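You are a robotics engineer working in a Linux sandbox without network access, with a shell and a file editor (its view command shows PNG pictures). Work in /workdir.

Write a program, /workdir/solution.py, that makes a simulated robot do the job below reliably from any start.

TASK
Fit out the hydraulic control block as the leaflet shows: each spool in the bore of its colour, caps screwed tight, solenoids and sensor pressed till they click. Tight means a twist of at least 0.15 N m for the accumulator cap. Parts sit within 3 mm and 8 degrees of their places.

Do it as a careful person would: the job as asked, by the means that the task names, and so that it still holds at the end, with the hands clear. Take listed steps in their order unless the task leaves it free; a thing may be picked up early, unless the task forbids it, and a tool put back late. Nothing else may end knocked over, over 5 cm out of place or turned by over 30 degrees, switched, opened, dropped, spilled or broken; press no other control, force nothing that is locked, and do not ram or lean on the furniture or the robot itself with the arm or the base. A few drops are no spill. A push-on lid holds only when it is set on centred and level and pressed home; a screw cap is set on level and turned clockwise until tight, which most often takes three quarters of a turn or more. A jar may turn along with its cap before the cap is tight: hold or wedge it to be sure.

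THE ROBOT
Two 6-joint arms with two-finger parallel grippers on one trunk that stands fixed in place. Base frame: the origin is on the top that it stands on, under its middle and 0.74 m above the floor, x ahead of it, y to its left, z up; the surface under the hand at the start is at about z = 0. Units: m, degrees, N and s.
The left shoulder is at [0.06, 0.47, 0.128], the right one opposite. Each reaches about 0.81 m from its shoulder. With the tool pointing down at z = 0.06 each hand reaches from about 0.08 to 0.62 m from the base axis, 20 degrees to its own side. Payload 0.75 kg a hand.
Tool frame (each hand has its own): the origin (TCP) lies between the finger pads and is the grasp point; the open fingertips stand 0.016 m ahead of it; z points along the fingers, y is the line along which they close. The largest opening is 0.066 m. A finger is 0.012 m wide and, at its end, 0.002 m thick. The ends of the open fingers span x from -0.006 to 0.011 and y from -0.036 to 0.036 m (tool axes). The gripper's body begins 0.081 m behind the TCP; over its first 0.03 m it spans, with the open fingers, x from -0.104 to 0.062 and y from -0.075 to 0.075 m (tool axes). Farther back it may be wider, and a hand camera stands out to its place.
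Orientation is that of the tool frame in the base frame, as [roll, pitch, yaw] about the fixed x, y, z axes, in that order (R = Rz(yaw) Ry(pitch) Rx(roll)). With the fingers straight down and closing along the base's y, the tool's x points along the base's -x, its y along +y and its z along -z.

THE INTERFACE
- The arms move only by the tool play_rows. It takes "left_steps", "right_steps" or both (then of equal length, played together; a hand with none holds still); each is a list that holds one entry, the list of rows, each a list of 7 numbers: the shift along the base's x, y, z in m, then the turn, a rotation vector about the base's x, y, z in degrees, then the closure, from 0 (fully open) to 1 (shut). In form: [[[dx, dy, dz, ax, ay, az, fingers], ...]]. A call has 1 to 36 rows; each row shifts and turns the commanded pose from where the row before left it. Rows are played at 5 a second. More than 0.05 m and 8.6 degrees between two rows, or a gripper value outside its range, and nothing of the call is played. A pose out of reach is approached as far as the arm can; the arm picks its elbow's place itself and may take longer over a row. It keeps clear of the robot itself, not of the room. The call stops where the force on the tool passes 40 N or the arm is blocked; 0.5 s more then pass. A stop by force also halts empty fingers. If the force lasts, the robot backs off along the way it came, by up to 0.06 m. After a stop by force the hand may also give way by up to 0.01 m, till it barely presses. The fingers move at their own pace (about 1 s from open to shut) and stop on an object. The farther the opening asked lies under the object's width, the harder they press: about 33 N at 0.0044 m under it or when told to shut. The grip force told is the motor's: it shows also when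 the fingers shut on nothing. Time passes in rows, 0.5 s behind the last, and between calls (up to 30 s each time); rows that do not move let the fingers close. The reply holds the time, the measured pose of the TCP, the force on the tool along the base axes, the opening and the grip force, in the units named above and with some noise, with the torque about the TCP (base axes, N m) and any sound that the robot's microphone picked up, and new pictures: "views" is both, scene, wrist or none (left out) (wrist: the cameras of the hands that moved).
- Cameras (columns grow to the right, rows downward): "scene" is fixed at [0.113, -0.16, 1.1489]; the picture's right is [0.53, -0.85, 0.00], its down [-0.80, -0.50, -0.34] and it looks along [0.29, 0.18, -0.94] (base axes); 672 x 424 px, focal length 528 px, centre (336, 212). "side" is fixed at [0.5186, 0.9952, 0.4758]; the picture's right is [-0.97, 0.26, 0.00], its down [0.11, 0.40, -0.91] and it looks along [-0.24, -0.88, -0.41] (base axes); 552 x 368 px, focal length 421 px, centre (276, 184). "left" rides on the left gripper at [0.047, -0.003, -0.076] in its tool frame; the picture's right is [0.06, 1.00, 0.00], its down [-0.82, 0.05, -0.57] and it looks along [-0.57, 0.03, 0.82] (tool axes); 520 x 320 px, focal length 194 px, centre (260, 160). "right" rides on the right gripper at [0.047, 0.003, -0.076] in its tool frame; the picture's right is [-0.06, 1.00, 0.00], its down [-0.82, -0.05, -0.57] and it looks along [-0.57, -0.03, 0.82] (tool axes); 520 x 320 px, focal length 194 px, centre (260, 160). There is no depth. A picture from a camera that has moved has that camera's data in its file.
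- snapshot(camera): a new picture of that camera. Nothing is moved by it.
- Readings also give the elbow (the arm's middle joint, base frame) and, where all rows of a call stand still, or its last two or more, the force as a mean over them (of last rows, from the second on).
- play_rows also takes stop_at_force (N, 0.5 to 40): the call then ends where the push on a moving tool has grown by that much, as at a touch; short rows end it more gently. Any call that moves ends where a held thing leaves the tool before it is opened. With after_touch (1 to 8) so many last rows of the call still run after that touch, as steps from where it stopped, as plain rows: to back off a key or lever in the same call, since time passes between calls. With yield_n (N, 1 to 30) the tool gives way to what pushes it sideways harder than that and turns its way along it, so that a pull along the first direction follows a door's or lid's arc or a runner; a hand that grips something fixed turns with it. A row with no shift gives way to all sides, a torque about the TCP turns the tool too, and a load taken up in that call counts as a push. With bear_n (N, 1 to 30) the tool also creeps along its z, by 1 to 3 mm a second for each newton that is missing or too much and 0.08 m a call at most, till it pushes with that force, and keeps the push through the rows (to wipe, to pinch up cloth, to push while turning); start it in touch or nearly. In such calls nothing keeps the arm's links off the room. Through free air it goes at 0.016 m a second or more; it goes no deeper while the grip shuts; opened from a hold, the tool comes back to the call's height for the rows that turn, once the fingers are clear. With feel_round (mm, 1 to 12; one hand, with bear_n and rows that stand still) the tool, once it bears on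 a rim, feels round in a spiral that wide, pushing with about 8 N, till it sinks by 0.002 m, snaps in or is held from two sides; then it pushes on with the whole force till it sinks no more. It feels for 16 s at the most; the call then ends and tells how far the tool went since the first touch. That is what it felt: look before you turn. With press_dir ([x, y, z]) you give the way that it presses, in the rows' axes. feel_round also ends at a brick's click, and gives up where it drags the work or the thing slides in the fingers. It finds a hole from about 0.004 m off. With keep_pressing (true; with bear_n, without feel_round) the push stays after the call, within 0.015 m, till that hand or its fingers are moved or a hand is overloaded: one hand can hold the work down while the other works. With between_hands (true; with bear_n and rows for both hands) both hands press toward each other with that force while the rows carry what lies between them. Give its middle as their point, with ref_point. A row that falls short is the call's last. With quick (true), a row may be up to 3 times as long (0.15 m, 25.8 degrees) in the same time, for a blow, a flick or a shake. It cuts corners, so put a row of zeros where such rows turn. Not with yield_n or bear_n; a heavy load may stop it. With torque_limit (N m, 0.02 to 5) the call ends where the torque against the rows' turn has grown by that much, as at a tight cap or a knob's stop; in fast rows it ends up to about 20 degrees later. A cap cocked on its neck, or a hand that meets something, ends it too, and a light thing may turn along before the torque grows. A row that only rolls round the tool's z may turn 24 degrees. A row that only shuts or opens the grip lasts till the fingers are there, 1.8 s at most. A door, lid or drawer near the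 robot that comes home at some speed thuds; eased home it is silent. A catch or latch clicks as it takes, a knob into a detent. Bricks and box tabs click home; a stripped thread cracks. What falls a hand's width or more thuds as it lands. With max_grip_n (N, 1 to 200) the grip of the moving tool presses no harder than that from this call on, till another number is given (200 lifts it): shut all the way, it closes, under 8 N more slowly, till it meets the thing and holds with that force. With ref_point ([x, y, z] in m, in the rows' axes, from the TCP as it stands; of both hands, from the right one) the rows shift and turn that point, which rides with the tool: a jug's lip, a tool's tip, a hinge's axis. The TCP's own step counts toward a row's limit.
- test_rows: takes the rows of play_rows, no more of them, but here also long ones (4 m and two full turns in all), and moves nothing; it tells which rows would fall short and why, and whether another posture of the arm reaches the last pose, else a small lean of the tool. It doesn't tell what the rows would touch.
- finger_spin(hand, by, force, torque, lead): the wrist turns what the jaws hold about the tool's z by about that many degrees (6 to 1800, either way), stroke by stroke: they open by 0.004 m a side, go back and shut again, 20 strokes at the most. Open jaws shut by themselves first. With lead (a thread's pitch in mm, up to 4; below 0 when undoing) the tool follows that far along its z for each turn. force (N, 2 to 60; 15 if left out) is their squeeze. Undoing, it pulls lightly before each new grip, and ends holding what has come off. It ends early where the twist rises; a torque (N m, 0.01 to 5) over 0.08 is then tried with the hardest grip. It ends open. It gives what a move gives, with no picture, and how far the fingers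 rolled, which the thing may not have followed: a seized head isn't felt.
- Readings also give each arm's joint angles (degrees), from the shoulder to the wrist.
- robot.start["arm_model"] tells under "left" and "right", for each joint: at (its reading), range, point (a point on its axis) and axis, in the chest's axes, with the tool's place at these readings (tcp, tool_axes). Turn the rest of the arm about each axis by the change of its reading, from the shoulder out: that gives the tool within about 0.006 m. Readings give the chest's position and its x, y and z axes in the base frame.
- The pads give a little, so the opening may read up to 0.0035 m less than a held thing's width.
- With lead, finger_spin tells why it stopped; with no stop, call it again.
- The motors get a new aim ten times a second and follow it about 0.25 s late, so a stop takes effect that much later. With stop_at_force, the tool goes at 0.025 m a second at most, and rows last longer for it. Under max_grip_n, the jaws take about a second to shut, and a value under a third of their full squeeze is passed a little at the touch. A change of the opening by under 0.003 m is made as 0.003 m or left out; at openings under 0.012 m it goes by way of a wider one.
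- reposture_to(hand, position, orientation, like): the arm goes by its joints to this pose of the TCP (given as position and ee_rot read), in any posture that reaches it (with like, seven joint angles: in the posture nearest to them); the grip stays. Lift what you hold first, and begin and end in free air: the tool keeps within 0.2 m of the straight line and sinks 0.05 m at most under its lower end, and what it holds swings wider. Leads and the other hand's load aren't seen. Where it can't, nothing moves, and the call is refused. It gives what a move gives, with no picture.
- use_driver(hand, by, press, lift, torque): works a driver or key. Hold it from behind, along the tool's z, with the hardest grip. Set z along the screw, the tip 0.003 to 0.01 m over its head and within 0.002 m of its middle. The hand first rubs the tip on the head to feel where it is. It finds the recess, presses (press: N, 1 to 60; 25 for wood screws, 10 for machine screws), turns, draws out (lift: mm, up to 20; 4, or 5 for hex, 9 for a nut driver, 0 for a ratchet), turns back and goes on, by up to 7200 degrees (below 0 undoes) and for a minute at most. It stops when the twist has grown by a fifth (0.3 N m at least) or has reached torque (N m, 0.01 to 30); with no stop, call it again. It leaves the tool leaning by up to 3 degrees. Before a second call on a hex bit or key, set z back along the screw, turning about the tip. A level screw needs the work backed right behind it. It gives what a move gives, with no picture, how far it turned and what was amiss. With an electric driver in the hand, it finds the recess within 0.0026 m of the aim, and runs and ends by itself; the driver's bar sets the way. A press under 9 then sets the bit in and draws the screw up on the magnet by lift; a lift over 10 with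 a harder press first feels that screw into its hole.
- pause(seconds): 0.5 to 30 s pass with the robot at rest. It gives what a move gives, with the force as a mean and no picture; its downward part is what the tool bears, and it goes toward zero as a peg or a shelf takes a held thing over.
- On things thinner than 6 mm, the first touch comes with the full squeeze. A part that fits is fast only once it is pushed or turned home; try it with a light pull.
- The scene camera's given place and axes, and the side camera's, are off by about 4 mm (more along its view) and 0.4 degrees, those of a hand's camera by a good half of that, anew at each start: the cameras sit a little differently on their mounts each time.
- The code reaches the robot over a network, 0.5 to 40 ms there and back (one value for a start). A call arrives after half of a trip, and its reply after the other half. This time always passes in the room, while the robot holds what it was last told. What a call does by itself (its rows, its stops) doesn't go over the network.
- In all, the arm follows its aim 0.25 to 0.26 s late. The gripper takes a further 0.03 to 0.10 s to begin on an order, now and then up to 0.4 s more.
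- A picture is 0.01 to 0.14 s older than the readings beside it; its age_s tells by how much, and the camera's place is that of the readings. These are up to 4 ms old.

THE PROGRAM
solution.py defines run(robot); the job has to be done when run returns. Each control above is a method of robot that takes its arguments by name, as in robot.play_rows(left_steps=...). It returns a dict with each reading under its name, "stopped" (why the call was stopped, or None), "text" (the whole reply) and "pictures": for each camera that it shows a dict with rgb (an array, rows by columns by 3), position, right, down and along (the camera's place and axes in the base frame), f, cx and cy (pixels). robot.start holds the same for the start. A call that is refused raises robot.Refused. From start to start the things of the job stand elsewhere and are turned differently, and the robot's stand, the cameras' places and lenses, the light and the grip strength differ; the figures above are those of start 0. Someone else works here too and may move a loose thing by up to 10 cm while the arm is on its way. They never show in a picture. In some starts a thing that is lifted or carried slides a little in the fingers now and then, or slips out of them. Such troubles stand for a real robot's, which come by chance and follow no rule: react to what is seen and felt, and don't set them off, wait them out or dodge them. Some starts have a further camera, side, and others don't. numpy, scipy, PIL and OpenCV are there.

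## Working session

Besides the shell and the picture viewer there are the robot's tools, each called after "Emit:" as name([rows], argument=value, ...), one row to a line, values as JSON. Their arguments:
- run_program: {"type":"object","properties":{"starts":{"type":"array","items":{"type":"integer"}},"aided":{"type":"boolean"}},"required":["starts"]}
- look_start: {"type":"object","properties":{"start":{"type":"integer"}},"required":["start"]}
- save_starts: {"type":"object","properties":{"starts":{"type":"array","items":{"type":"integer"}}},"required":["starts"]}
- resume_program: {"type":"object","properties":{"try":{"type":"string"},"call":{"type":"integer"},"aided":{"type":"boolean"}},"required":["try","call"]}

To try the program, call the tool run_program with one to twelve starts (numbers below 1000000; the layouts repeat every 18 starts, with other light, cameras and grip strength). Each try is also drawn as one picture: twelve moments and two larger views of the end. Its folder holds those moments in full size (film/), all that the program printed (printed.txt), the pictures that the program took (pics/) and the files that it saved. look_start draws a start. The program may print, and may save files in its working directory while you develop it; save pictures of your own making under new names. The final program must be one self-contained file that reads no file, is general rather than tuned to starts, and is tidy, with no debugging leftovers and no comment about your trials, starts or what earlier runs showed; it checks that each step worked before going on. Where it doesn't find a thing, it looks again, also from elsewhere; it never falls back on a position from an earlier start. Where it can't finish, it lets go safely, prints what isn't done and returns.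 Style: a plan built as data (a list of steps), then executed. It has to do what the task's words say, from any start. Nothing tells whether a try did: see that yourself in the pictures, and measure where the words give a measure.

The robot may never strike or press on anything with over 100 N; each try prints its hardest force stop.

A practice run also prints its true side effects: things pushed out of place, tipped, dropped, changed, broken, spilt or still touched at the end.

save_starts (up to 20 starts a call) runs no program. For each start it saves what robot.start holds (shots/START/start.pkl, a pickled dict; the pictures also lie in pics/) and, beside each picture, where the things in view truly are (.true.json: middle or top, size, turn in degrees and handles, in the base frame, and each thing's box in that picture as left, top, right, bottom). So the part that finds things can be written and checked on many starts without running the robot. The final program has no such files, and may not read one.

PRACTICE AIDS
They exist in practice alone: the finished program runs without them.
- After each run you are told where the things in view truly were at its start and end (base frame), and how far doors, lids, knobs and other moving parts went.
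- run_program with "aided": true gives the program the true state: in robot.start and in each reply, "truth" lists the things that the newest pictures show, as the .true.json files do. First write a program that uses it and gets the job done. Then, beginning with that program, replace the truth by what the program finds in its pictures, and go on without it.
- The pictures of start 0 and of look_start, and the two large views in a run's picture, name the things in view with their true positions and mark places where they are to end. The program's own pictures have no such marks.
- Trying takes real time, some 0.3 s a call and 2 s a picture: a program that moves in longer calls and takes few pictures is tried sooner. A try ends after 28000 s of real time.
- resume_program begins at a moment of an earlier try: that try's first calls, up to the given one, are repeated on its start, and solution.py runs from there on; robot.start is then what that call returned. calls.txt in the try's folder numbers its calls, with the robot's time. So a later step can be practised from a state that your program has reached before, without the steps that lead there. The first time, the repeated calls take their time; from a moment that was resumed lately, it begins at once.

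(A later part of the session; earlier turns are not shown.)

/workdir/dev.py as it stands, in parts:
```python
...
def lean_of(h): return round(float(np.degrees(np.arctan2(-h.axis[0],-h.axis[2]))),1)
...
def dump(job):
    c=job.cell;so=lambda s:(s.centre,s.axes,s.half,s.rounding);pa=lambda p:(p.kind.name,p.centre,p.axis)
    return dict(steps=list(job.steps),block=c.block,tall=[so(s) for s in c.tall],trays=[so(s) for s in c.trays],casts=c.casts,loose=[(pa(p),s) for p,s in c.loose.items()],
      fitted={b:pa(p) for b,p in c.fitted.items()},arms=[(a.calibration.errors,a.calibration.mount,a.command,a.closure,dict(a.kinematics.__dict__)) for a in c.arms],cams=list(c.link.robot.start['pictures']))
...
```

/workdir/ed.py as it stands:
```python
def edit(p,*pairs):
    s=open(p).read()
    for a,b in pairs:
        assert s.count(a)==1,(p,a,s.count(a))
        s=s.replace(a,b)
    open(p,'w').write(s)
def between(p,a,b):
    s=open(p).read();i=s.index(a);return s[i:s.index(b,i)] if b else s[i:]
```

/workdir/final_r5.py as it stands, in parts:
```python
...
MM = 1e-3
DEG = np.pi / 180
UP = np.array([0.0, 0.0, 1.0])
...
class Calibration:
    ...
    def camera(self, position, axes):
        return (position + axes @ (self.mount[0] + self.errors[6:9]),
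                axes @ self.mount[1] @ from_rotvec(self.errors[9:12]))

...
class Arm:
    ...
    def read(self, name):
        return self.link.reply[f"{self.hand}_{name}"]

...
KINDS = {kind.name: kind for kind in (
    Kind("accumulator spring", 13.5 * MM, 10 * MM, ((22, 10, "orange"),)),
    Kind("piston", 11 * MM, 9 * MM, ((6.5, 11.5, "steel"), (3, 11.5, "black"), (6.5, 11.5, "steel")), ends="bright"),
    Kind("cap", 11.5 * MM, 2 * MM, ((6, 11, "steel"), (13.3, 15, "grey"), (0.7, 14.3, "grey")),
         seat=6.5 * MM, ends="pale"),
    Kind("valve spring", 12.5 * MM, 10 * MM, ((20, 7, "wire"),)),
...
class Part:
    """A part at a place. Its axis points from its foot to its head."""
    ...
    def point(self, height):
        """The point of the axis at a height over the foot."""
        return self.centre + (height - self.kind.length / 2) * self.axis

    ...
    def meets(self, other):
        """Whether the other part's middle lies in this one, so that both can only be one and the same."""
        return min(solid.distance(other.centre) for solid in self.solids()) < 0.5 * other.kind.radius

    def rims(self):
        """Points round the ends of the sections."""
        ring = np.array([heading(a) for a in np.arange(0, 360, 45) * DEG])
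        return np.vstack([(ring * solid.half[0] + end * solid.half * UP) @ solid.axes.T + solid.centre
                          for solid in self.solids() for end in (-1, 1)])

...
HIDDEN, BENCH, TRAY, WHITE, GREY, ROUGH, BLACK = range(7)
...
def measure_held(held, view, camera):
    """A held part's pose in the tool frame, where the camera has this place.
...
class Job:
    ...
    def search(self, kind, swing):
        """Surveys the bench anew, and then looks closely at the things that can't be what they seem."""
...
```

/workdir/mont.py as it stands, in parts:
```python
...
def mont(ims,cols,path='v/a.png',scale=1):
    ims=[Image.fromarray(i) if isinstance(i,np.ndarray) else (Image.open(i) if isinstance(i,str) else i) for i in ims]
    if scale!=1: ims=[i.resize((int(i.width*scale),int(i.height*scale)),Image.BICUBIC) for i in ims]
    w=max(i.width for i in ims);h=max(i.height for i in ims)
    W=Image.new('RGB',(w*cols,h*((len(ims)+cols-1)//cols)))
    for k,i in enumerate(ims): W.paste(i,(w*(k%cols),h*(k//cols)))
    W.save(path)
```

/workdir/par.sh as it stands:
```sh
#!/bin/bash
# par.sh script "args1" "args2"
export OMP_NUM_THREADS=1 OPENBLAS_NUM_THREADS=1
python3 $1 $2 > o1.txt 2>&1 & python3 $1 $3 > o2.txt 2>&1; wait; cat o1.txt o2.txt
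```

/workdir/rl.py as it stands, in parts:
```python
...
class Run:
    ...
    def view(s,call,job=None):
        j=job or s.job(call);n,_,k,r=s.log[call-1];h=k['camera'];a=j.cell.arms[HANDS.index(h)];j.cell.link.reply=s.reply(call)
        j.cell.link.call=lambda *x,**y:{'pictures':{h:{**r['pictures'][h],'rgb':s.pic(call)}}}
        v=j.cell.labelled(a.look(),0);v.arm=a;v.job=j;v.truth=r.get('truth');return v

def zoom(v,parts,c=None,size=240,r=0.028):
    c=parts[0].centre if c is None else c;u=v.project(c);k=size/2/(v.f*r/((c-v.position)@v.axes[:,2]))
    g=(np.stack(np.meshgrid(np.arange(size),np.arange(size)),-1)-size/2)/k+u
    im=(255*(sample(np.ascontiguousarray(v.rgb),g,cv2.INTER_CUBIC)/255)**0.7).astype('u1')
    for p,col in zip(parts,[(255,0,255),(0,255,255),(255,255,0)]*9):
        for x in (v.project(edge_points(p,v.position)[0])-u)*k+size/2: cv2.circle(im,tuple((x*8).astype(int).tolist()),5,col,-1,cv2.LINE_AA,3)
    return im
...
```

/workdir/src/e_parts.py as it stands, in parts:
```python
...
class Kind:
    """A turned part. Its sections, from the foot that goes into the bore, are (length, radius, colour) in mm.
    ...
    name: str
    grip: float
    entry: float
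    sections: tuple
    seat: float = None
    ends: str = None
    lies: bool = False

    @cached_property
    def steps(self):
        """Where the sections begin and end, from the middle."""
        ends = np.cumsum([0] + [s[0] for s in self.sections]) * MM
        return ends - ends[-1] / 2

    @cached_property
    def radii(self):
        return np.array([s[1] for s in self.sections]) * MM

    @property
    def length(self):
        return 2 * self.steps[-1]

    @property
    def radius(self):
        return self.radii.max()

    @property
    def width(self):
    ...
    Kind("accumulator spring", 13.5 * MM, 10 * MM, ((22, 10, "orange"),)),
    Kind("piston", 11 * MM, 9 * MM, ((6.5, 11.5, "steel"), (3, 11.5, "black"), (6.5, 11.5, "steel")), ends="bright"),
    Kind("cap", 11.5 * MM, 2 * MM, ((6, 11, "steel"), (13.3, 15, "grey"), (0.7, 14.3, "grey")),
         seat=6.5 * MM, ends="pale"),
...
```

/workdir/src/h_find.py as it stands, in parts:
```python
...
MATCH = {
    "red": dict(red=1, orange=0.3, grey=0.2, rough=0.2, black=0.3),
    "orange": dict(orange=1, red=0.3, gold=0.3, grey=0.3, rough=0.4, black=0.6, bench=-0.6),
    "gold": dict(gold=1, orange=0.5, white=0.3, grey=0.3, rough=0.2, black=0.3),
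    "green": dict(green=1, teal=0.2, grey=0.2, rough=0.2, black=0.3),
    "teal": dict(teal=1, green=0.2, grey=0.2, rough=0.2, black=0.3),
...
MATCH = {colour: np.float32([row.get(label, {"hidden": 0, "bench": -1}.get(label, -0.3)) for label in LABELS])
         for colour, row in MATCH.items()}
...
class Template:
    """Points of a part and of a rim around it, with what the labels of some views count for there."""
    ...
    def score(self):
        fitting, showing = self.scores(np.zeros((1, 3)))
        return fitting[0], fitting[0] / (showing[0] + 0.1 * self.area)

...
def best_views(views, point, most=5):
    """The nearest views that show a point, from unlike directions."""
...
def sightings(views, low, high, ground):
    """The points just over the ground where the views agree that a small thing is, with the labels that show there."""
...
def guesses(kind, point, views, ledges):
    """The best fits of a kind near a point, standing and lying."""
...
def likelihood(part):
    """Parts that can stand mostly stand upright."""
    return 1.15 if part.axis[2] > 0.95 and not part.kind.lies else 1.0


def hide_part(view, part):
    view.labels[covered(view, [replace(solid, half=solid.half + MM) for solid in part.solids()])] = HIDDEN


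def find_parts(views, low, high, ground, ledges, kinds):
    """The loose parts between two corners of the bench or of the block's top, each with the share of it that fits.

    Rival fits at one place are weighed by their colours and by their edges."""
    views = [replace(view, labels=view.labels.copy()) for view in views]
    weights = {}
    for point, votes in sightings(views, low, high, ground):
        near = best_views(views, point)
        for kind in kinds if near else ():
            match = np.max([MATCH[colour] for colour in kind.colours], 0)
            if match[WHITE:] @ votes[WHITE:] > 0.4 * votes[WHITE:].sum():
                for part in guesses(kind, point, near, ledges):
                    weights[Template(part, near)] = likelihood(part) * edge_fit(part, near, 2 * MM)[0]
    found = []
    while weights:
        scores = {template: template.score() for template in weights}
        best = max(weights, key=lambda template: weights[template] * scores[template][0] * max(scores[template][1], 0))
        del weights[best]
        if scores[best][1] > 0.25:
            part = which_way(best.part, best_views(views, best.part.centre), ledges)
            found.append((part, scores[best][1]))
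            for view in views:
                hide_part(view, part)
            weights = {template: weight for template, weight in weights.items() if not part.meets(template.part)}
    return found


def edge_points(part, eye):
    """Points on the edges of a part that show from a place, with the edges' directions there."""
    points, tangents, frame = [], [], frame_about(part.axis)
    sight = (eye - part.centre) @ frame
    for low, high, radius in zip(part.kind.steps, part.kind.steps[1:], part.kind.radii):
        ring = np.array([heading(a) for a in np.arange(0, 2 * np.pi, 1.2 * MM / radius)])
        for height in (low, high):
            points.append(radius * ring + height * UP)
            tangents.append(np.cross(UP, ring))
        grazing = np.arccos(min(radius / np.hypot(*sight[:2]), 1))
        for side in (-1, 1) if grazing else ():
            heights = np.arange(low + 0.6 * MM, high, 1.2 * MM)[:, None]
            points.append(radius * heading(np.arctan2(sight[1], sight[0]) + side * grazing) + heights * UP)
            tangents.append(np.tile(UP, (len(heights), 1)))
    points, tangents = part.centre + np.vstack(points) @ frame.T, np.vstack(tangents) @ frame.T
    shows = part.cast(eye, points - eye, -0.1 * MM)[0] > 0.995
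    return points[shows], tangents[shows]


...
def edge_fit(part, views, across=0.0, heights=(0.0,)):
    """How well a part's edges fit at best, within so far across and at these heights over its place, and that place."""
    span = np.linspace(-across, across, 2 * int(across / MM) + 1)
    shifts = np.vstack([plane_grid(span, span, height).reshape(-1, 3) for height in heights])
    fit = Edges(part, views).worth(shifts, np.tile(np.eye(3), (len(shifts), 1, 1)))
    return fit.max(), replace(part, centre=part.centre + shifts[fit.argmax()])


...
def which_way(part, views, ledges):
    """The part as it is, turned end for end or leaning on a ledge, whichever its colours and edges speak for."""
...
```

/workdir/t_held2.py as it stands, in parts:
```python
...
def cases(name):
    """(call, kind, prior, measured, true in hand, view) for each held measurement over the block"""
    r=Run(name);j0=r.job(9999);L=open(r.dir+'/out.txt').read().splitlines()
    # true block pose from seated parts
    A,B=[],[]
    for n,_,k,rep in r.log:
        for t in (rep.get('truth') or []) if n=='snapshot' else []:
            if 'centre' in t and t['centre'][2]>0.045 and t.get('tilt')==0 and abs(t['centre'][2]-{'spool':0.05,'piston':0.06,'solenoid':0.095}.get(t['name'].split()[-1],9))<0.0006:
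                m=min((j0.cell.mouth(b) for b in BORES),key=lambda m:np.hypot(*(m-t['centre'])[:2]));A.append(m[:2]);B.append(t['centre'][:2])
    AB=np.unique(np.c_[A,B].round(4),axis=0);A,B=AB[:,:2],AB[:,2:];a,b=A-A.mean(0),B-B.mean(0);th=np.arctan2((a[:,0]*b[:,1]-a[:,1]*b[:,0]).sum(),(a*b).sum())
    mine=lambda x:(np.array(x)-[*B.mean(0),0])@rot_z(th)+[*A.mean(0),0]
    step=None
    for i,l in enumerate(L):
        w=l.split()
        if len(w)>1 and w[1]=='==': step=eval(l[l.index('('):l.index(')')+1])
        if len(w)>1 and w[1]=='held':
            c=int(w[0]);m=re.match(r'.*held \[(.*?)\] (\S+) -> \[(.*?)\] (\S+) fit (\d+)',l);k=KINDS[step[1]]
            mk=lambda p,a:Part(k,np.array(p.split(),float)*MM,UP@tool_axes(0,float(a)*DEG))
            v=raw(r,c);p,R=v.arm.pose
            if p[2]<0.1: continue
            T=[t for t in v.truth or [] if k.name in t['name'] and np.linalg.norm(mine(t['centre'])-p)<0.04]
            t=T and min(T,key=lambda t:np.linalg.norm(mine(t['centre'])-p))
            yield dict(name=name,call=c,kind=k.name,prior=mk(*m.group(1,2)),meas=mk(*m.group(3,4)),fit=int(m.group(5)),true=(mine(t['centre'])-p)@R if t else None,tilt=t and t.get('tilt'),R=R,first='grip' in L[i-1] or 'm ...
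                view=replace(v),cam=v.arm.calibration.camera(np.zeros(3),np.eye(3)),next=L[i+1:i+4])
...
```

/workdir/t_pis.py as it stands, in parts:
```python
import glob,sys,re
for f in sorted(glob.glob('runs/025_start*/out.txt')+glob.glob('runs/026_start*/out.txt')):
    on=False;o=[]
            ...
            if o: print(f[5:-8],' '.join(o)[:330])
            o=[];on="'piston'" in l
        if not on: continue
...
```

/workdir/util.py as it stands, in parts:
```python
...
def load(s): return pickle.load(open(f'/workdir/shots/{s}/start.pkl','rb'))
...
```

```bash
cd /workdir; cat > t_pis2.py <<'E'
exec(open('rl.py').read())
import re
pl=replace(KINDS['piston'],sections=((16,11.5,'steel'),))
ims=[]
for s in sys.argv[1:]:
    name=f'026_start{s}';r=Run(name);on=False
    for l in open(r.dir+'/out.txt'):
        w=l.split()
        if len(w)<2: continue
        if w[1]=='==': on="'piston'" in l
        if on and w[1]=='held':
            m=re.search(r'held \[(.*?)\] (\S+) -> \[(.*?)\] (\S+)',l);c=np.array(m[1].split(),float)*MM;lean=float(m[2])*DEG
            if abs(lean)>16*DEG: continue
            ax=np.array([-np.sin(lean),0,-np.cos(lean)]);v=r.view(int(w[0]));cam=v.arm.calibration.camera(np.zeros(3),np.eye(3))
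            a=measure_held(Part(KINDS['piston'],c,ax),v,cam);b=measure_held(Part(pl,c,ax),v,cam)
            print(s,w[0],'prior',m[2],c*1e3,'banded',lean_of(a),a.centre*1e3,'plain',lean_of(b),b.centre*1e3)
            vv=replace(v,position=cam[0],axes=cam[1])
            if len(ims)<12: ims+=[zoom(vv,[],c,250,0.02),zoom(vv,[a],c,250,0.02),zoom(vv,[b],c,250,0.02)]
mont(ims,6)
E
python3 t_pis2.py 36 49 51 52 41 43 44 46 47 50
```

```text
36 203 prior -10.9 [ 1.57 -0.   18.77] banded -19.0 [-1.01  0.27 18.  ] plain -11.2 [ 1.84 -0.38 20.66]
36 205 prior -10.9 [ 1.57 -0.   18.77] banded -19.0 [-1.03  0.27 18.21] plain -12.7 [ 1.31  0.   20.64]
36 253 prior -11.9 [ 2.47  0.   19.38] banded -14.9 [ 4.32  0.   20.89] plain -11.6 [ 4.38  0.16 18.06]
36 255 prior -11.9 [ 2.47  0.   19.38] banded -19.4 [-1.11  0.16 17.96] plain -17.3 [ 2.51  0.23 18.96]
36 295 prior -12.4 [ 1.76 -0.   18.79] banded -20.5 [-0.96 -0.38 18.14] plain -12.7 [ 1.89  0.   19.96]
36 297 prior -12.4 [ 1.76 -0.   18.79] banded -16.9 [ 2.11  0.27 19.18] plain -17.2 [ 2.2   0.27 19.  ]
49 183 prior -11.8 [ 0.86 -0.   20.26] banded -17.2 [ 3.89 -0.27 22.02] plain -11.8 [ 1.49 -0.07 21.03]
49 185 prior -11.8 [ 0.86 -0.   20.26] banded -18.7 [ 2.03  0.   19.96] plain -13.3 [ 1.1   0.23 21.5 ]
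49 214 prior -13.6 [ 1.52 -0.   19.24] banded -20.5 [ 1.04  0.   20.34] plain -12.7 [ 2.58  0.   19.78]
49 216 prior -13.6 [ 1.52 -0.   19.24] banded -18.1 [ 2.8  -0.12 19.66] plain -18.4 [ 2.8  -0.12 19.66]
49 245 prior -10.7 [ 3.2  -0.   19.36] banded -19.7 [ 1.23  0.23 17.96] plain -12.8 [ 2.2  -0.5  18.21]
49 247 prior -10.7 [ 3.2  -0.   19.36] banded -17.9 [ 3.96  0.   19.73] plain -12.8 [ 2.98  0.12 21.25]
51 184 prior -11.7 [ 1.81 -0.   18.23] banded -19.2 [ 1.22 -0.16 18.16] plain -11.7 [ 2.51  0.   17.91]
52 201 prior -12.9 [ 2.26  0.   20.33] banded -18.3 [ 3.53  0.23 20.29] plain -12.9 [ 2.37 -0.07 21.05]
52 246 prior -12.2 [ 2.92  0.   20.54] banded -17.0 [ 5.93 -0.16 22.02] plain -12.2 [ 3.74  0.5  20.94]
52 248 prior -12.2 [ 2.92  0.   20.54] banded -17.3 [ 4.15  0.23 20.26] plain -13.7 [ 3.46  0.16 21.03]
41 182 prior -11.4 [ 1.58  0.   19.44] banded -15.6 [ 3.22 -0.27 18.86] plain -12.0 [ 2.1  -0.66 20.33]
41 184 prior -11.4 [ 1.58  0.   19.44] banded -15.9 [ 1.58 -0.27 19.44] plain -12.3 [ 2.03 -0.5  19.64]
41 186 prior -15.9 [ 1.58 -0.27 19.44] banded -16.8 [ 1.71  0.   19.5 ] plain -16.8 [ 1.63  0.   19.68]
41 211 prior -13.1 [ 1.54 -0.   18.92] banded -17.0 [ 1.41 -0.16 18.86] plain -12.8 [ 1.59 -0.5  20.7 ]
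43 185 prior -10.5 [ 2.73 -0.   19.74] banded -15.9 [ 3.07 -0.16 20.54] plain -10.2 [ 3.91 -0.66 20.9 ]
44 216 prior -12.8 [ 1.99 -0.   19.13] banded -18.8 [ 0.73 -0.5  18.53] plain -18.8 [ 0.73 -0.5  18.53]
44 218 prior -12.8 [ 1.99 -0.   19.13] banded -17.3 [ 3.28 -0.27 18.86] plain -14.3 [ 2.81 -0.38 19.52]
44 261 prior -13.5 [ 2.51  0.   19.65] banded -18.3 [ 2.43 -0.5  19.83] plain -10.5 [ 3.48 -0.5  20.55]
46 188 prior -15.3 [ 1.79 -0.   19.75] banded -17.1 [ 1.73  0.   20.38] plain -15.3 [ 2.36 -0.77 20.68]
46 214 prior -12.6 [ 2.05 -0.   20.41] banded -18.6 [ 1.6   0.27 20.21] plain -8.1 [ 2.99  0.07 21.06]
47 182 prior -13.5 [ 1.18 -0.   19.4 ] banded -16.5 [ 3.   -0.07 20.46] plain -9.6 [ 1.84  0.12 20.81]
47 184 prior -13.5 [ 1.18 -0.   19.4 ] banded -17.4 [ 1.82  0.   19.69] plain -14.1 [ 0.87 -0.38 20.58]
50 230 prior -11.5 [ 1.78  0.   20.05] banded -19.6 [ 3.74  0.27 20.38] plain -12.4 [ 2.96  0.07 20.2 ]
50 232 prior -11.5 [ 1.78  0.   20.05] banded -11.5 [ 3.11  0.   20.06] plain -16.3 [ 1.94  0.5  20.81]
50 234 prior -11.5 [ 3.11  0.   20.06] banded -18.4 [ 3.74  0.23 20.37] plain -12.4 [ 2.9   0.43 20.18]
```

View /workdir/v/a.png

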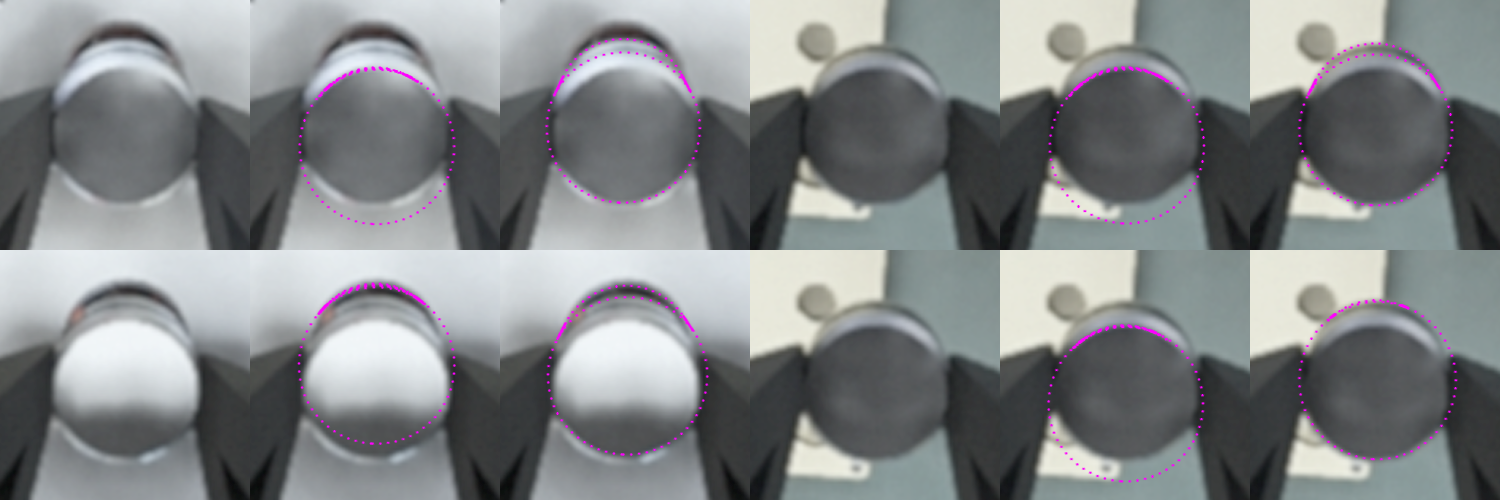

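```bash
cd /workdir; cat > t_pis3.py <<'E'
exec(open('rl.py').read())
import re
K=KINDS['piston']
M={'plain':((16,11.5,'steel'),),'ch1':((1,10.5,'steel'),(14,11.5,'steel'),(1,10.5,'steel')),'ch1.5':((1.5,10.2,'steel'),(13,11.5,'steel'),(1.5,10.2,'steel')),
 'ch.6':((.6,10.5,'steel'),(14.8,11.5,'steel'),(.6,10.5,'steel')),'r11':((16,11,'steel'),),
 'ch1b':((1,10.5,'steel'),(5.5,11.5,'steel'),(3,11.5,'black'),(5.5,11.5,'steel'),(1,10.5,'steel'))}
R={k:[] for k in M};ims=[]
for name in sys.argv[1:]:
    r=Run(name);on=False;fresh=True
    for l in open(r.dir+'/out.txt'):
        w=l.split()
        if len(w)<2: continue
        if w[1]=='==': on="'piston'" in l
        if w[1]=='grip:': fresh=True;first=None
        if w[1]=='enter': fresh=False
        if on and w[1]=='held' and fresh:
            m=re.search(r'held \[(.*?)\] (\S+) -> \[(.*?)\] (\S+)',l);first=first or m;m=first;c=np.array(m[1].split(),float)*MM;lean=float(m[2])*DEG
            ax=np.array([-np.sin(lean),0,-np.cos(lean)]);v=r.view(int(w[0]));cam=v.arm.calibration.camera(np.zeros(3),np.eye(3))
            for k,sec in M.items():
                p=Part(replace(K,sections=sec),c,ax);a=measure_held(p,v,cam);R[k].append((lean/DEG,lean_of(a)-lean/DEG,*((a.point(0)-p.point(0))*1e3),np.linalg.norm(a.rims()-p.rims(),axis=1).max()*1e3))
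pickle.dump(R,open('/tmp/p3_%s.pkl'%sys.argv[1][-2:],'wb'))
E
./par.sh t_pis3.py "026_start36 026_start37 026_start41 026_start43 026_start44 026_start45" "026_start46 026_start47 026_start49 026_start50 026_start51 026_start52"; python3 - <<'E'
import pickle,numpy as np,glob
np.set_printoptions(precision=2,suppress=True,linewidth=200)
D=[pickle.load(open(f,'rb')) for f in glob.glob('/tmp/p3_*.pkl')]
for k in D[0]:
    R=np.vstack([d[k] for d in D])
    for nm,s in(('near-10',(R[:,0]>-16)&(R[:,0]<-5)),('other',~((R[:,0]>-16)&(R[:,0]<-5)))):
        print(k,nm,s.sum(),'mean',R[s,1:].mean(0),'sd',R[s,1:].std(0),'|dlean|>4:',(abs(R[s,1])>4).sum(),'slide>2.5',(R[s,5]>2.5).sum())
E
```

```text
plain near-10 44 mean [-0.67  0.38 -0.08  0.48  2.07] sd [2.27 0.84 0.3  0.83 3.48] |dlean|>4: 7 slide>2.5 3
plain other 10 mean [ 0.12 -0.24  0.12  1.29  1.56] sd [0.62 0.47 0.19 0.76 0.62] |dlean|>4: 0 slide>2.5 1
ch1 near-10 44 mean [ 0.85  0.43 -0.05  0.24  1.5 ] sd [1.15 0.71 0.22 0.36 3.48] |dlean|>4: 0 slide>2.5 1
ch1 other 10 mean [ 0.27  0.11  0.03 -0.1   0.84] sd [0.78 0.42 0.17 0.67 0.35] |dlean|>4: 0 slide>2.5 0
ch1.5 near-10 44 mean [ 0.51  0.48  0.01 -0.14  0.9 ] sd [0.97 0.59 0.19 0.48 0.51] |dlean|>4: 0 slide>2.5 0
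ch1.5 other 10 mean [ 0.15  0.11 -0.03  0.08  0.91] sd [0.56 0.43 0.22 0.69 0.25] |dlean|>4: 0 slide>2.5 0
ch.6 near-10 44 mean [ 0.62  0.45 -0.06  0.17  0.98] sd [1.29 0.67 0.21 0.34 0.46] |dlean|>4: 1 slide>2.5 0
ch.6 other 10 mean [ 0.24  0.06  0.02 -0.08  0.89] sd [0.85 0.53 0.17 0.63 0.23] |dlean|>4: 0 slide>2.5 0
r11 near-10 44 mean [0.36 0.44 0.07 0.15 3.33] sd [2.1  0.97 0.34 0.71 6.4 ] |dlean|>4: 4 slide>2.5 6
r11 other 10 mean [-0.24 -0.29  0.06  0.55  1.29] sd [0.98 0.72 0.16 0.91 0.69] |dlean|>4: 0 slide>2.5 0
ch1b near-10 44 mean [-0.58  0.16  0.01  0.2   0.94] sd [0.95 0.77 0.23 0.46 0.68] |dlean|>4: 0 slide>2.5 3
ch1b other 10 mean [ 0.21  0.02  0.01 -0.15  0.96] sd [0.87 0.71 0.14 0.63 0.44] |dlean|>4: 0 slide>2.5 0
```

```bash
cd /workdir; python3 - <<'E'
import re
s=open('t_pis3.py').read()
i=s.index("M={");j=s.index("R={k")
s=s[:i]+"""def B(c,r,b=3): return ((c,r,'steel'),(8-b/2-c,11.5,'steel'),(b,11.5,'black'),(8-b/2-c,11.5,'steel'),(c,r,'steel'))
M={'1.5/10.2':B(1.5,10.2),'1.2/10.3':B(1.2,10.3),'1/10.2':B(1,10.2),'.7/10.3':B(.7,10.3),'1.5/10':B(1.5,10)}
"""+s[j:]
open('t_pis3.py','w').write(s)
E
./par.sh t_pis3.py "026_start36 026_start37 026_start41 026_start43 026_start44 026_start45" "026_start46 026_start47 026_start49 026_start50 026_start51 026_start52"; python3 - <<'E'
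import pickle,numpy as np,glob
np.set_printoptions(precision=2,suppress=True,linewidth=200)
D=[pickle.load(open(f,'rb')) for f in glob.glob('/tmp/p3_*.pkl')]
for k in D[0]:
    R=np.vstack([d[k] for d in D])
    for nm,s in(('near-10',(R[:,0]>-16)&(R[:,0]<-5)),('other',~((R[:,0]>-16)&(R[:,0]<-5)))):
        print(k,nm,s.sum(),'mean',R[s,1:].mean(0),'sd',R[s,1:].std(0),'|dlean|>4:',(abs(R[s,1])>4).sum(),'slide>2.5',(R[s,5]>2.5).sum())
E
cat t_find2.py t_close.py par.sh
```

```text
1.5/10.2 near-10 44 mean [-1.16  0.06  0.01 -0.14  1.03] sd [1.49 0.75 0.23 0.55 0.73] |dlean|>4: 2 slide>2.5 3
1.5/10.2 other 10 mean [-0.06 -0.13 -0.05  0.18  0.9 ] sd [0.53 0.6  0.19 0.62 0.35] |dlean|>4: 0 slide>2.5 0
1.2/10.3 near-10 44 mean [-0.77  0.08 -0.02 -0.02  0.89] sd [1.14 0.72 0.23 0.47 0.69] |dlean|>4: 1 slide>2.5 3
1.2/10.3 other 10 mean [ 0.03  0.18 -0.04 -0.51  1.17] sd [0.53 0.75 0.15 0.89 0.63] |dlean|>4: 0 slide>2.5 0
1/10.2 near-10 44 mean [-1.25  0.02  0.04 -0.14  0.99] sd [1.5  0.64 0.23 0.45 0.68] |dlean|>4: 2 slide>2.5 2
1/10.2 other 10 mean [ 0.12 -0.13 -0.06  0.17  0.88] sd [1.01 0.65 0.21 0.46 0.32] |dlean|>4: 0 slide>2.5 0
.7/10.3 near-10 44 mean [-0.85  0.07 -0.01  0.02  0.88] sd [1.08 0.74 0.22 0.43 0.69] |dlean|>4: 1 slide>2.5 2
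.7/10.3 other 10 mean [-0.15  0.02 -0.06 -0.28  1.26] sd [0.7  0.78 0.17 1.02 0.55] |dlean|>4: 0 slide>2.5 0
1.5/10 near-10 44 mean [-2.12  0.05 -0.01 -0.21  1.37] sd [2.13 0.83 0.23 0.68 0.86] |dlean|>4: 9 slide>2.5 5
1.5/10 other 10 mean [-0.15  0.15 -0.07 -0.    0.95] sd [0.31 0.58 0.16 0.73 0.4 ] |dlean|>4: 0 slide>2.5 0
exec(open('rl.py').read())
from collections import Counter
WANT=Counter(s[1] for s in PLAN if s[0]=='put in')
def survey(name):
    r=Run(name);k=min(r.states);j=r.job(k);V=[r.view(c,j) for c in r.snaps(0,k)];return r,j,V
if __name__=='__main__':
  for s in sys.argv[2:]:
    r,j,V=survey(f'{sys.argv[1]}_start{s}');t=time.time();F=find_parts(V,*j.cell.bench,0,j.cell.ledges,KINDS.values());c=Counter(p.kind.name for p,_ in F)
    print(s,'%.0fs'%(time.time()-t),'missing',dict(WANT-c),'extra',dict(c-WANT))
    print('    ','; '.join('%s %s z%.1f s%.2f'%(p.kind.name[:7],(p.centre[:2]*1e3).round(),p.axis[2],sh) for p,sh in F if sh<0.5 or p.kind.name in('cap','piston','strainer') or c[p.kind.name]>WANT[p.kind.name]))
"""re-run the close looks of a run; print those that differ"""
exec(open('rl.py').read())
import re
for s in sys.argv[2:]:
    r=Run(f'{sys.argv[1]}_start{s}');L=open(r.dir+'/out.txt').read().splitlines();n=0;low=[]
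    for l0,l1 in zip(L,L[1:]):
        m=re.match(r"\s*(\d+)   plan \('(\w+)', '([\w ]+)', array\((\[.*?\])\)",l0);f=re.match(r"\s*(\d+)    found (.*)",l1)
        if not(m and f): continue
        a,b=int(m[1]),int(f[1]);c=np.array(eval(m[4]))*MM;S=r.snaps(a+1,b)
        if len(S)!=2 or c[2]>0.05: continue
        j=r.job(a);V=[r.view(k,j) for k in S]
        for p in j.cell.loose:
            if np.abs(p.centre-c)[:2].max()>0.035 and any(p.kind.name+' ' in x for x in [p.kind.name+' ']):
                for v in V: hide_part(v,p)
        F=find_parts(V,c[:2]-.045,c[:2]+.045,0,j.cell.ledges,KINDS.values());n+=1
        old=[(x[1],np.array([float(t) for t in x[2].split()]),float(x[3]),float(x[4])) for x in re.finditer(r"([a-z][a-z ]+) \[([-\d. ]+)\] z([-\d.]+) s([\d.]+)",f[2])]
        o=min(old,key=lambda o:np.linalg.norm(o[1]-c*1e3),default=None);p=min(F,key=lambda f:np.linalg.norm(f[0].centre-c),default=None)
        if o and p and p[0].kind.name==o[0] and abs(np.arcsin(p[0].axis[2].clip(-1,1))-np.arcsin(o[2]))<0.16 and np.isfinite(p[1]) and np.linalg.norm(p[0].centre*1e3-o[1])<3:
            if p[1]<0.5: low.append('%s %.2f>%.2f'%(o[0][:4],o[3],p[1]))
            continue
        print(s,a,'old',o,'new',p and (p[0].kind.name,(p[0].centre*1e3).round(),p[0].axis[2].round(2),round(p[1],2)))
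    print(s,n,'looks',low,flush=True)
#!/bin/bash
# par.sh script "args1" "args2"
export OMP_NUM_THREADS=1 OPENBLAS_NUM_THREADS=1
python3 $1 $2 > o1.txt 2>&1 & python3 $1 $3 > o2.txt 2>&1; wait; cat o1.txt o2.txt
```

```bash
cd /workdir; cp -r src src_027; python3 - <<'E'
from ed import *
edit('src/e_parts.py',
('''    Kind("piston", 11 * MM, 9 * MM, ((6.5, 11.5, "steel"), (3, 11.5, "black"), (6.5, 11.5, "steel")), ends="bright"),
''','''    Kind("piston", 11 * MM, 9 * MM, ((1.5, 10.2, "steel"), (5, 11.5, "steel"), (3, 11.5, "black"), (5, 11.5, "steel"),
                                     (1.5, 10.2, "steel")), ends="bright"),
'''),
('''    @property
    def length(self):''','''    @cached_property
    def seams(self):
        """The steps at which only the colour changes."""
        return self.steps[1:-1][np.diff(self.radii) == 0]

    @property
    def length(self):'''))
edit('src/h_find.py',
('''    sight = (eye - part.centre) @ frame
''','''    sight = (eye - part.centre) @ frame
    end_on = np.hypot(*sight[:2]) < 0.45 * abs(sight[2])
'''),
('''        for height in (low, high):
            points.append(radius * ring + height * UP)
            tangents.append(np.cross(UP, ring))
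''','''        for height in (low, high):
            if not (end_on and height in part.kind.seams):
                points.append(radius * ring + height * UP)
                tangents.append(np.cross(UP, ring))
'''))
s=open('t_pis3.py').read()
i=s.index("M={");j=s.index("R={k")
s=s[:i]+"M={'now':K.sections}\n"+s[j:]
open('t_pis3.py','w').write(s)
E
head -5 t_dbg.py; ./par.sh t_pis3.py "026_start36 026_start37 026_start41 026_start43 026_start44 026_start45" "026_start46 026_start47 026_start49 026_start50 026_start51 026_start52"; python3 - <<'E'
import pickle,numpy as np,glob
np.set_printoptions(precision=2,suppress=True,linewidth=200)
D=[pickle.load(open(f,'rb')) for f in glob.glob('/tmp/p3_*.pkl')]
for k in D[0]:
    R=np.vstack([d[k] for d in D])
    for nm,s in(('near-10',(R[:,0]>-16)&(R[:,0]<-5)),('other',~((R[:,0]>-16)&(R[:,0]<-5)))):
        print(k,nm,s.sum(),'mean',R[s,1:].mean(0),'sd',R[s,1:].std(0),'|dlean|>4:',(abs(R[s,1])>4).sum(),'slide>2.5',(R[s,5]>2.5).sum())
E
```

```text
exec(open('t_find.py').read().split("if __name__")[0])
def outline(im,v,p,u0,k,col=(255,0,255)):
    for so in p.solids():
        for z in (-1,1):
            a=np.linspace(0,6.3,40);pts=so.centre+np.c_[np.cos(a)*so.half[0],np.sin(a)*so.half[0],0*a+z*so.half[2]]@so.axes.T
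now near-10 44 mean [ 0.52  0.48  0.01 -0.13  0.9 ] sd [0.98 0.59 0.2  0.48 0.51] |dlean|>4: 0 slide>2.5 0
now other 10 mean [ 0.03  0.05 -0.05  0.16  0.82] sd [0.54 0.44 0.2  0.63 0.3 ] |dlean|>4: 0 slide>2.5 0
```

```bash
cd /workdir; cat > t_pis4.py <<'E'
exec(open('rl.py').read())
import re
K=KINDS['strainer']
for name in sys.argv[1:]:
    r=Run(name);on=False
    for l in open(r.dir+'/out.txt'):
        w=l.split()
        if len(w)<2: continue
        if w[1]=='==': on="'strainer'" in l
        if on and w[1]=='held':
            m=re.search(r'held \[(.*?)\] (\S+) -> \[(.*?)\] (\S+)',l);c=np.array(m[1].split(),float)*MM;lean=float(m[2])*DEG
            ax=np.array([-np.sin(lean),0,-np.cos(lean)]);v=r.view(int(w[0]));cam=v.arm.calibration.camera(np.zeros(3),np.eye(3))
            a=measure_held(Part(K,c,ax),v,cam);print(name,'prior',m[1],m[2],'old',m[3],m[4],'new',a.centre*1e3,lean_of(a))
E
./par.sh t_pis4.py "026_start36 026_start37 026_start41 026_start43 026_start44 026_start45" "026_start46 026_start47 026_start49 026_start50 026_start51 026_start52"; time ./par.sh t_find2.py "026 36 37 41 43 44 45" "026 46 47 49 50 51 52" > base_find2.txt; cut -c1-330 base_find2.txt
```

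```text
026_start36 prior  0.74 -0.   17.42 -28.4 old  0.8   0.   17.45 -31.4 new [ 1.55  0.   17.83] -28.7
026_start37 prior  0.68  0.   18.64 -20.0 old -0.38  0.23 18.09 -23.0 new [ 1.33  0.   19.21] -19.7
026_start41 prior -0.78 -0.   20.06 -20.2 old  0.4   0.16 20.19 -20.2 new [ 0.23  0.16 20.55] -20.2
026_start43 prior  8.54  0.   18.12 45.8 old  6.89 -0.5  18.09 47.6 new [ 6.81 -0.5  18.27] 47.3
026_start43 prior  1.98  0.   20.79 -8.6 old  1.97 -0.27 21.   -8.0 new [ 2.12 -0.27 20.63] -8.9
026_start43 prior  1.98  0.   20.79 -8.6 old  1.9  -0.12 20.97 -8.3 new [ 2.14 -0.27 20.42] -9.2
026_start43 prior  1.9  -0.12 20.97 -8.3 old  1.89 -0.39 21.18 -7.7 new [ 2.04 -0.24 20.81] -8.9
026_start44 prior  1.59 -0.   21.1  -11.0 old  1.21 -0.38 21.58 -10.4 new [ 1.29 -0.27 21.4 ] -11.3
026_start45 prior  1.45  0.   19.26 -19.3 old  2.41  0.   18.38 -19.3 new [ 1.62 -0.27 19.56] -18.1
026_start46 prior -0.66 -0.   20.49 -17.6 old -0.79 -0.66 20.43 -18.2 new [-0.85 -0.5  20.4 ] -18.5
026_start47 prior  1.47 -0.   18.78 -19.6 old  2.19  0.62 19.37 -20.5 new [ 2.    0.27 18.82] -19.3
026_start49 prior  5.17 -0.   20.13 10.1 old  5.33  0.12 19.77 12.5 new [ 5.39  0.12 19.79] 12.5
026_start49 prior  0.99 -0.   19.64 -20.2 old  1.12  0.16 19.71 -20.8 new [ 1.05  0.16 19.67] -20.8
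026_start50 prior  1.73  0.   20.51 -9.8 old  2.04  0.12 20.67 -9.8 new [ 2.04  0.   20.67] -10.1
026_start51 prior  1.21 -0.   20.25 -10.1 old  1.32  0.   20.52 -9.5 new [ 1.33  0.   20.97] -10.7
026_start52 prior  2.67  0.   20.25 -9.7 old  2.71  0.23 20.49 -9.1 new [ 2.64  0.34 20.46] -10.0
36 54s missing {} extra {'valve spring': 1}
     piston [251. 511.] z1.0 s0.81; piston [138. 285.] z1.0 s0.79; cap [512.  16.] z1.0 s0.74; cap [ 520. -221.] z1.0 s0.65; straine [ 468. -400.] z1.0 s0.63; valve s [269. 144.] z1.0 s0.85; valve s [190. 186.] z1.0 s0.83; valve s [430. 516.] z1.0 s0.80; valve s [616. 271.] z1.0 s0.73; valve s [ 291. -348.] z1.0 s0.29
37 52s missing {} extra {}
     cap [ 281. -104.] z1.0 s0.71; straine [ 519. -254.] z1.0 s0.74; cap [ 507. -121.] z1.0 s0.72; piston [146. 270.] z1.0 s0.74; piston [348. 139.] z1.0 s0.68
41 67s missing {} extra {'cap': 1, 'piston': 1, 'strainer': 1, 'valve spring': 2}
     cap [115. -27.] z1.0 s0.66; piston [447. 143.] z1.0 s0.73; piston [176.  18.] z1.0 s0.74; straine [ 443. -236.] z1.0 s0.59; valve s [155.  70.] z1.0 s0.88; valve s [458. 294.] z1.0 s0.83; cap [ 503. -285.] z1.0 s0.61; valve s [ 83. 173.] z1.0 s0.88; valve s [ 46. 301.] z1.0 s0.84; cap [-42. 666.] z1.0 s0.55; straine [ 15. 6
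43 56s missing {} extra {'piston': 2, 'strainer': 1, 'valve spring': 3}
     cap [333. 162.] z1.0 s0.76; piston [ 50. 222.] z1.0 s0.72; solenoi [ 360. -110.] z0.0 s0.48; straine [75. 10.] z1.0 s0.65; piston [272. 285.] z1.0 s0.68; cap [365.  88.] z1.0 s0.67; valve s [354. 500.] z1.0 s0.84; valve s [ 94. 306.] z1.0 s0.83; valve s [263. 609.] z1.0 s0.86; valve s [124. 232.] z1.0 s0.82; valve s [ 279. 
44 56s missing {} extra {'piston': 1, 'valve spring': 10}
     cap [ 518. -186.] z1.0 s0.66; cap [ 245. -226.] z1.0 s0.56; piston [267. -30.] z1.0 s0.72; straine [214.  69.] z1.0 s0.63; valve s [530. -23.] z1.0 s0.90; piston [482.  15.] z1.0 s0.63; solenoi [ 261. -413.] z0.0 s0.46; solenoi [ 353. -521.] z-0.0 s0.48; valve s [356. 344.] z1.0 s0.79; valve s [423. 336.] z1.0 s0.82; valve 
45 51s missing {} extra {'cap': 1, 'piston': 1}
     cap [ 488. -290.] z1.0 s0.72; straine [ 271. -504.] z1.0 s0.73; piston [188. -26.] z1.0 s0.76; piston [ 80. 158.] z1.0 s0.74; cap [ 318. -187.] z1.0 s0.63; cap [ 576. -494.] z-1.0 s0.71; piston [534. 140.] z0.0 s0.28
46 44s missing {} extra {'strainer': 3, 'piston': 1}
     straine [426.  28.] z1.0 s0.72; cap [ 110. -131.] z1.0 s0.66; cap [401.  78.] z1.0 s0.73; piston [178. 237.] z1.0 s0.75; piston [411. 373.] z1.0 s0.75; solenoi [ 215. -303.] z0.0 s0.50; solenoi [503. -77.] z0.0 s0.46; straine [466. 423.] z0.0 s0.35; straine [460. 187.] z-0.0 s0.30; straine [459. 127.] z0.0 s0.26; piston [46
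47 52s missing {} extra {'strainer': 3, 'valve spring': 1}
     cap [200. -38.] z1.0 s0.70; straine [ 571. -217.] z1.0 s0.67; piston [509. 372.] z1.0 s0.70; piston [558. 329.] z1.0 s0.72; cap [ 402. -431.] z1.0 s0.69; valve s [319. 496.] z1.0 s0.84; valve s [510. 109.] z1.0 s0.85; valve s [242. 455.] z1.0 s0.80; valve s [117. 286.] z1.0 s0.78; straine [627. 356.] z0.0 s0.38; straine [60
49 53s missing {} extra {'cap': 1}
     cap [219. -32.] z1.0 s0.70; cap [ 501. -124.] z1.0 s0.71; straine [ 527. -327.] z1.0 s0.72; piston [298. 561.] z1.0 s0.77; piston [488. 227.] z1.0 s0.76; cap [  54. -356.] z0.0 s0.30
50 58s missing {} extra {'cap': 1, 'strainer': 1}
     cap [ 133. -299.] z1.0 s0.72; cap [ 385. -495.] z1.0 s0.71; piston [79. 76.] z1.0 s0.71; straine [ 443. -151.] z1.0 s0.68; piston [465.  -1.] z1.0 s0.68; cap [ 558. -493.] z-0.0 s0.64; straine [555.  54.] z-0.0 s0.25
51 53s missing {} extra {'cap': 1, 'strainer': 2}
     cap [166. -49.] z1.0 s0.75; cap [ 216. -107.] z1.0 s0.75; straine [ 439. -152.] z1.0 s0.73; piston [472. 318.] z1.0 s0.73; piston [493.  37.] z1.0 s0.67; cap [ 556. -496.] z-0.0 s0.44; straine [552. -10.] z-0.0 s0.27; straine [552. -67.] z-0.0 s0.31
52 50s missing {} extra {'cap': 1, 'strainer': 1, 'valve spring': 5}
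     cap [ 220. -142.] z1.0 s0.74; cap [ 501. -322.] z1.0 s0.75; piston [197. -24.] z1.0 s0.72; straine [ 253. -225.] z1.0 s0.68; piston [525.  53.] z1.0 s0.64; valve s [477. -92.] z1.0 s0.88; valve s [166.  88.] z1.0 s0.78; valve s [503. 151.] z1.0 s0.82; valve s [100.  21.] z1.0 s0.80; straine [-63. 171.] z-0.0 s0.39; cap [  4
real	6m2.845s
user	11m17.558s
sys	0m2.882s
```

```bash
cd /workdir; python3 - <<'E'
from ed import *
old=between('src/h_find.py','def find_parts(','def edge_points(')
new='''def best_parts(views, spots, ledges, kinds):
    """The parts that fit these sightings, each with the share of it that fits. They are hidden in the views.

    Rival fits at one place are weighed by their colours and by their edges."""
    weights = {}
    for point, votes in spots:
        near = best_views(views, point)
        for kind in kinds if near else ():
            match = np.max([MATCH[colour] for colour in kind.colours], 0)
            if match[WHITE:] @ votes[WHITE:] > 0.4 * votes[WHITE:].sum():
                for part in guesses(kind, point, near, ledges):
                    weights[Template(part, near)] = likelihood(part) * edge_fit(part, near, 2 * MM)[0]
    found = {}
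    while weights:
        scores = {template: template.score() for template in weights}
        best = max(weights, key=lambda template: weights[template] * scores[template][0] * max(scores[template][1], 0))
        del weights[best]
        if scores[best][1] > 0.25:
            part = which_way(best.part, best_views(views, best.part.centre), ledges)
            found[part] = scores[best][1]
            for view in views:
                hide_part(view, part)
            weights = {template: weight for template, weight in weights.items() if not part.meets(template.part)}
    return found


def find_parts(views, low, high, ground, ledges, kinds):
    """The loose parts between two corners of the bench or of the block's top, each with the share of it that fits.

    Two parts that touch make one sighting, so what is left beside the parts found is looked at again."""
    views = [replace(view, labels=view.labels.copy()) for view in views]
    found = best_parts(views, sightings(views, low, high, ground), ledges, kinds)
    solids = [solid for part in found for solid in part.solids()]
    if solids and not ground:
        spots = [spot for spot in sightings(views, low, high, ground) if nearest(solids, spot[0]) < 0.02]
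        for part, share in best_parts(views, spots, ledges, kinds).items():
            P('   second', part.kind.name, (part.centre * 1e3).round(), part.axis, round(share, 2), 'gap %.1f' % (nearest(solids, part.rims()) * 1e3), 'edges %.0f' % edge_fit(part, best_views(ORIG, part.centre) or ORIG, MM)[0])  # dev
    return found


'''
new=new.replace("    views = [replace(view, labels=view.labels.copy()) for view in views]\n    found = best","    ORIG = views  # dev\n    views = [replace(view, labels=view.labels.copy()) for view in views]\n    found = best")
edit('src/h_find.py',(old,new))
E
cat src/c_space.py | head -60
```

```text
# ---------------------------------------------------------------- room and hand

@dataclass
class Solid:
    """A box whose edges along its z are rounded; rounded all the way it is a cylinder."""
    centre: np.ndarray
    axes: np.ndarray
    half: np.ndarray
    rounding: float = 0.0

    @classmethod
    def standing(cls, x, y, yaw, half, height, rounding=0.0):
        return cls(np.array([x, y, height / 2]), rot_z(yaw), np.array([*half, height / 2]), rounding)

    def distance(self, points):
        local = np.abs((points - self.centre) @ self.axes) - self.half
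        x, y, z = local[..., 0] + self.rounding, local[..., 1] + self.rounding, local[..., 2]
        side = np.hypot(np.maximum(x, 0), np.maximum(y, 0)) + np.minimum(np.maximum(x, y), 0) - self.rounding
        return np.hypot(np.maximum(side, 0), np.maximum(z, 0)) + np.minimum(np.maximum(side, z), 0)

    def lattice(self, step):
        """Points all over the box."""
        spans = [np.linspace(-h, h, int(np.ceil(2 * h / step)) + 1) for h in self.half]
        local = np.stack(np.meshgrid(*spans), -1).reshape(-1, 3)
        return local[(np.abs(local) > self.half - 1e-9).any(1)] @ self.axes.T + self.centre


# Whatever lies on the bench or on the block is lower than this.
CLUTTER_HEIGHT = 55 * MM
CLUTTER = Solid.standing(0.4, 0, 0, (1, 1), CLUTTER_HEIGHT)


def tool_box(low, high):
    low, high = np.array(low) * MM, np.array(high) * MM
    return Solid((low + high) / 2, np.eye(3), (high - low) / 2).lattice(13 * MM)


# A finger's sections in the tool frame: z, its two ends in x, its inner and outer face beyond half the opening.
FINGER = np.array([[16, -3, 9, 0, 2.5], [8, -6, 10, 1, 4.5], [0, -9, 12, 2, 7], [-10, -14, 14, 3, 11],
                   [-20, -19, 18, 4, 15], [-32, -24, 22, 6, 20], [-45, -29, 27, 7, 25], [-60, -26, 26, 7, 25]]) * MM
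HAND_BODY = np.vstack([tool_box((-25, -75, -100), (25, 75, -72)), tool_box((-40, -25, -130), (30, 25, -100)),
                       tool_box((40, -12, -90), (63, 12, -66)), tool_box((-112, -23, -130), (-55, 23, -91))])
PAD = np.array([3, 0, 16]) * MM


def finger_points(gap, side):
    return np.array([[x, side * (gap / 2 + y), z] for z, back, front, inner, outer in FINGER
                     for x in np.linspace(back, front, 2 + int((front - back) / 0.008)) for y in (inner, outer)])


def hand_shape(gap, load=None):
    """Points of the hand and of a part that it holds, in the tool frame, and how much room each needs around it."""
    fingers = np.vstack([finger_points(gap, side) for side in (-1, 1)])
    carried = np.zeros((0, 3)) if load is None else load.rims()
    needs = np.r_[(PAD[2] - fingers[:, 2]) * 0.03, np.full(len(HAND_BODY), 5 * MM), np.zeros(len(carried))]
    return np.vstack([fingers, HAND_BODY, carried]), needs
```

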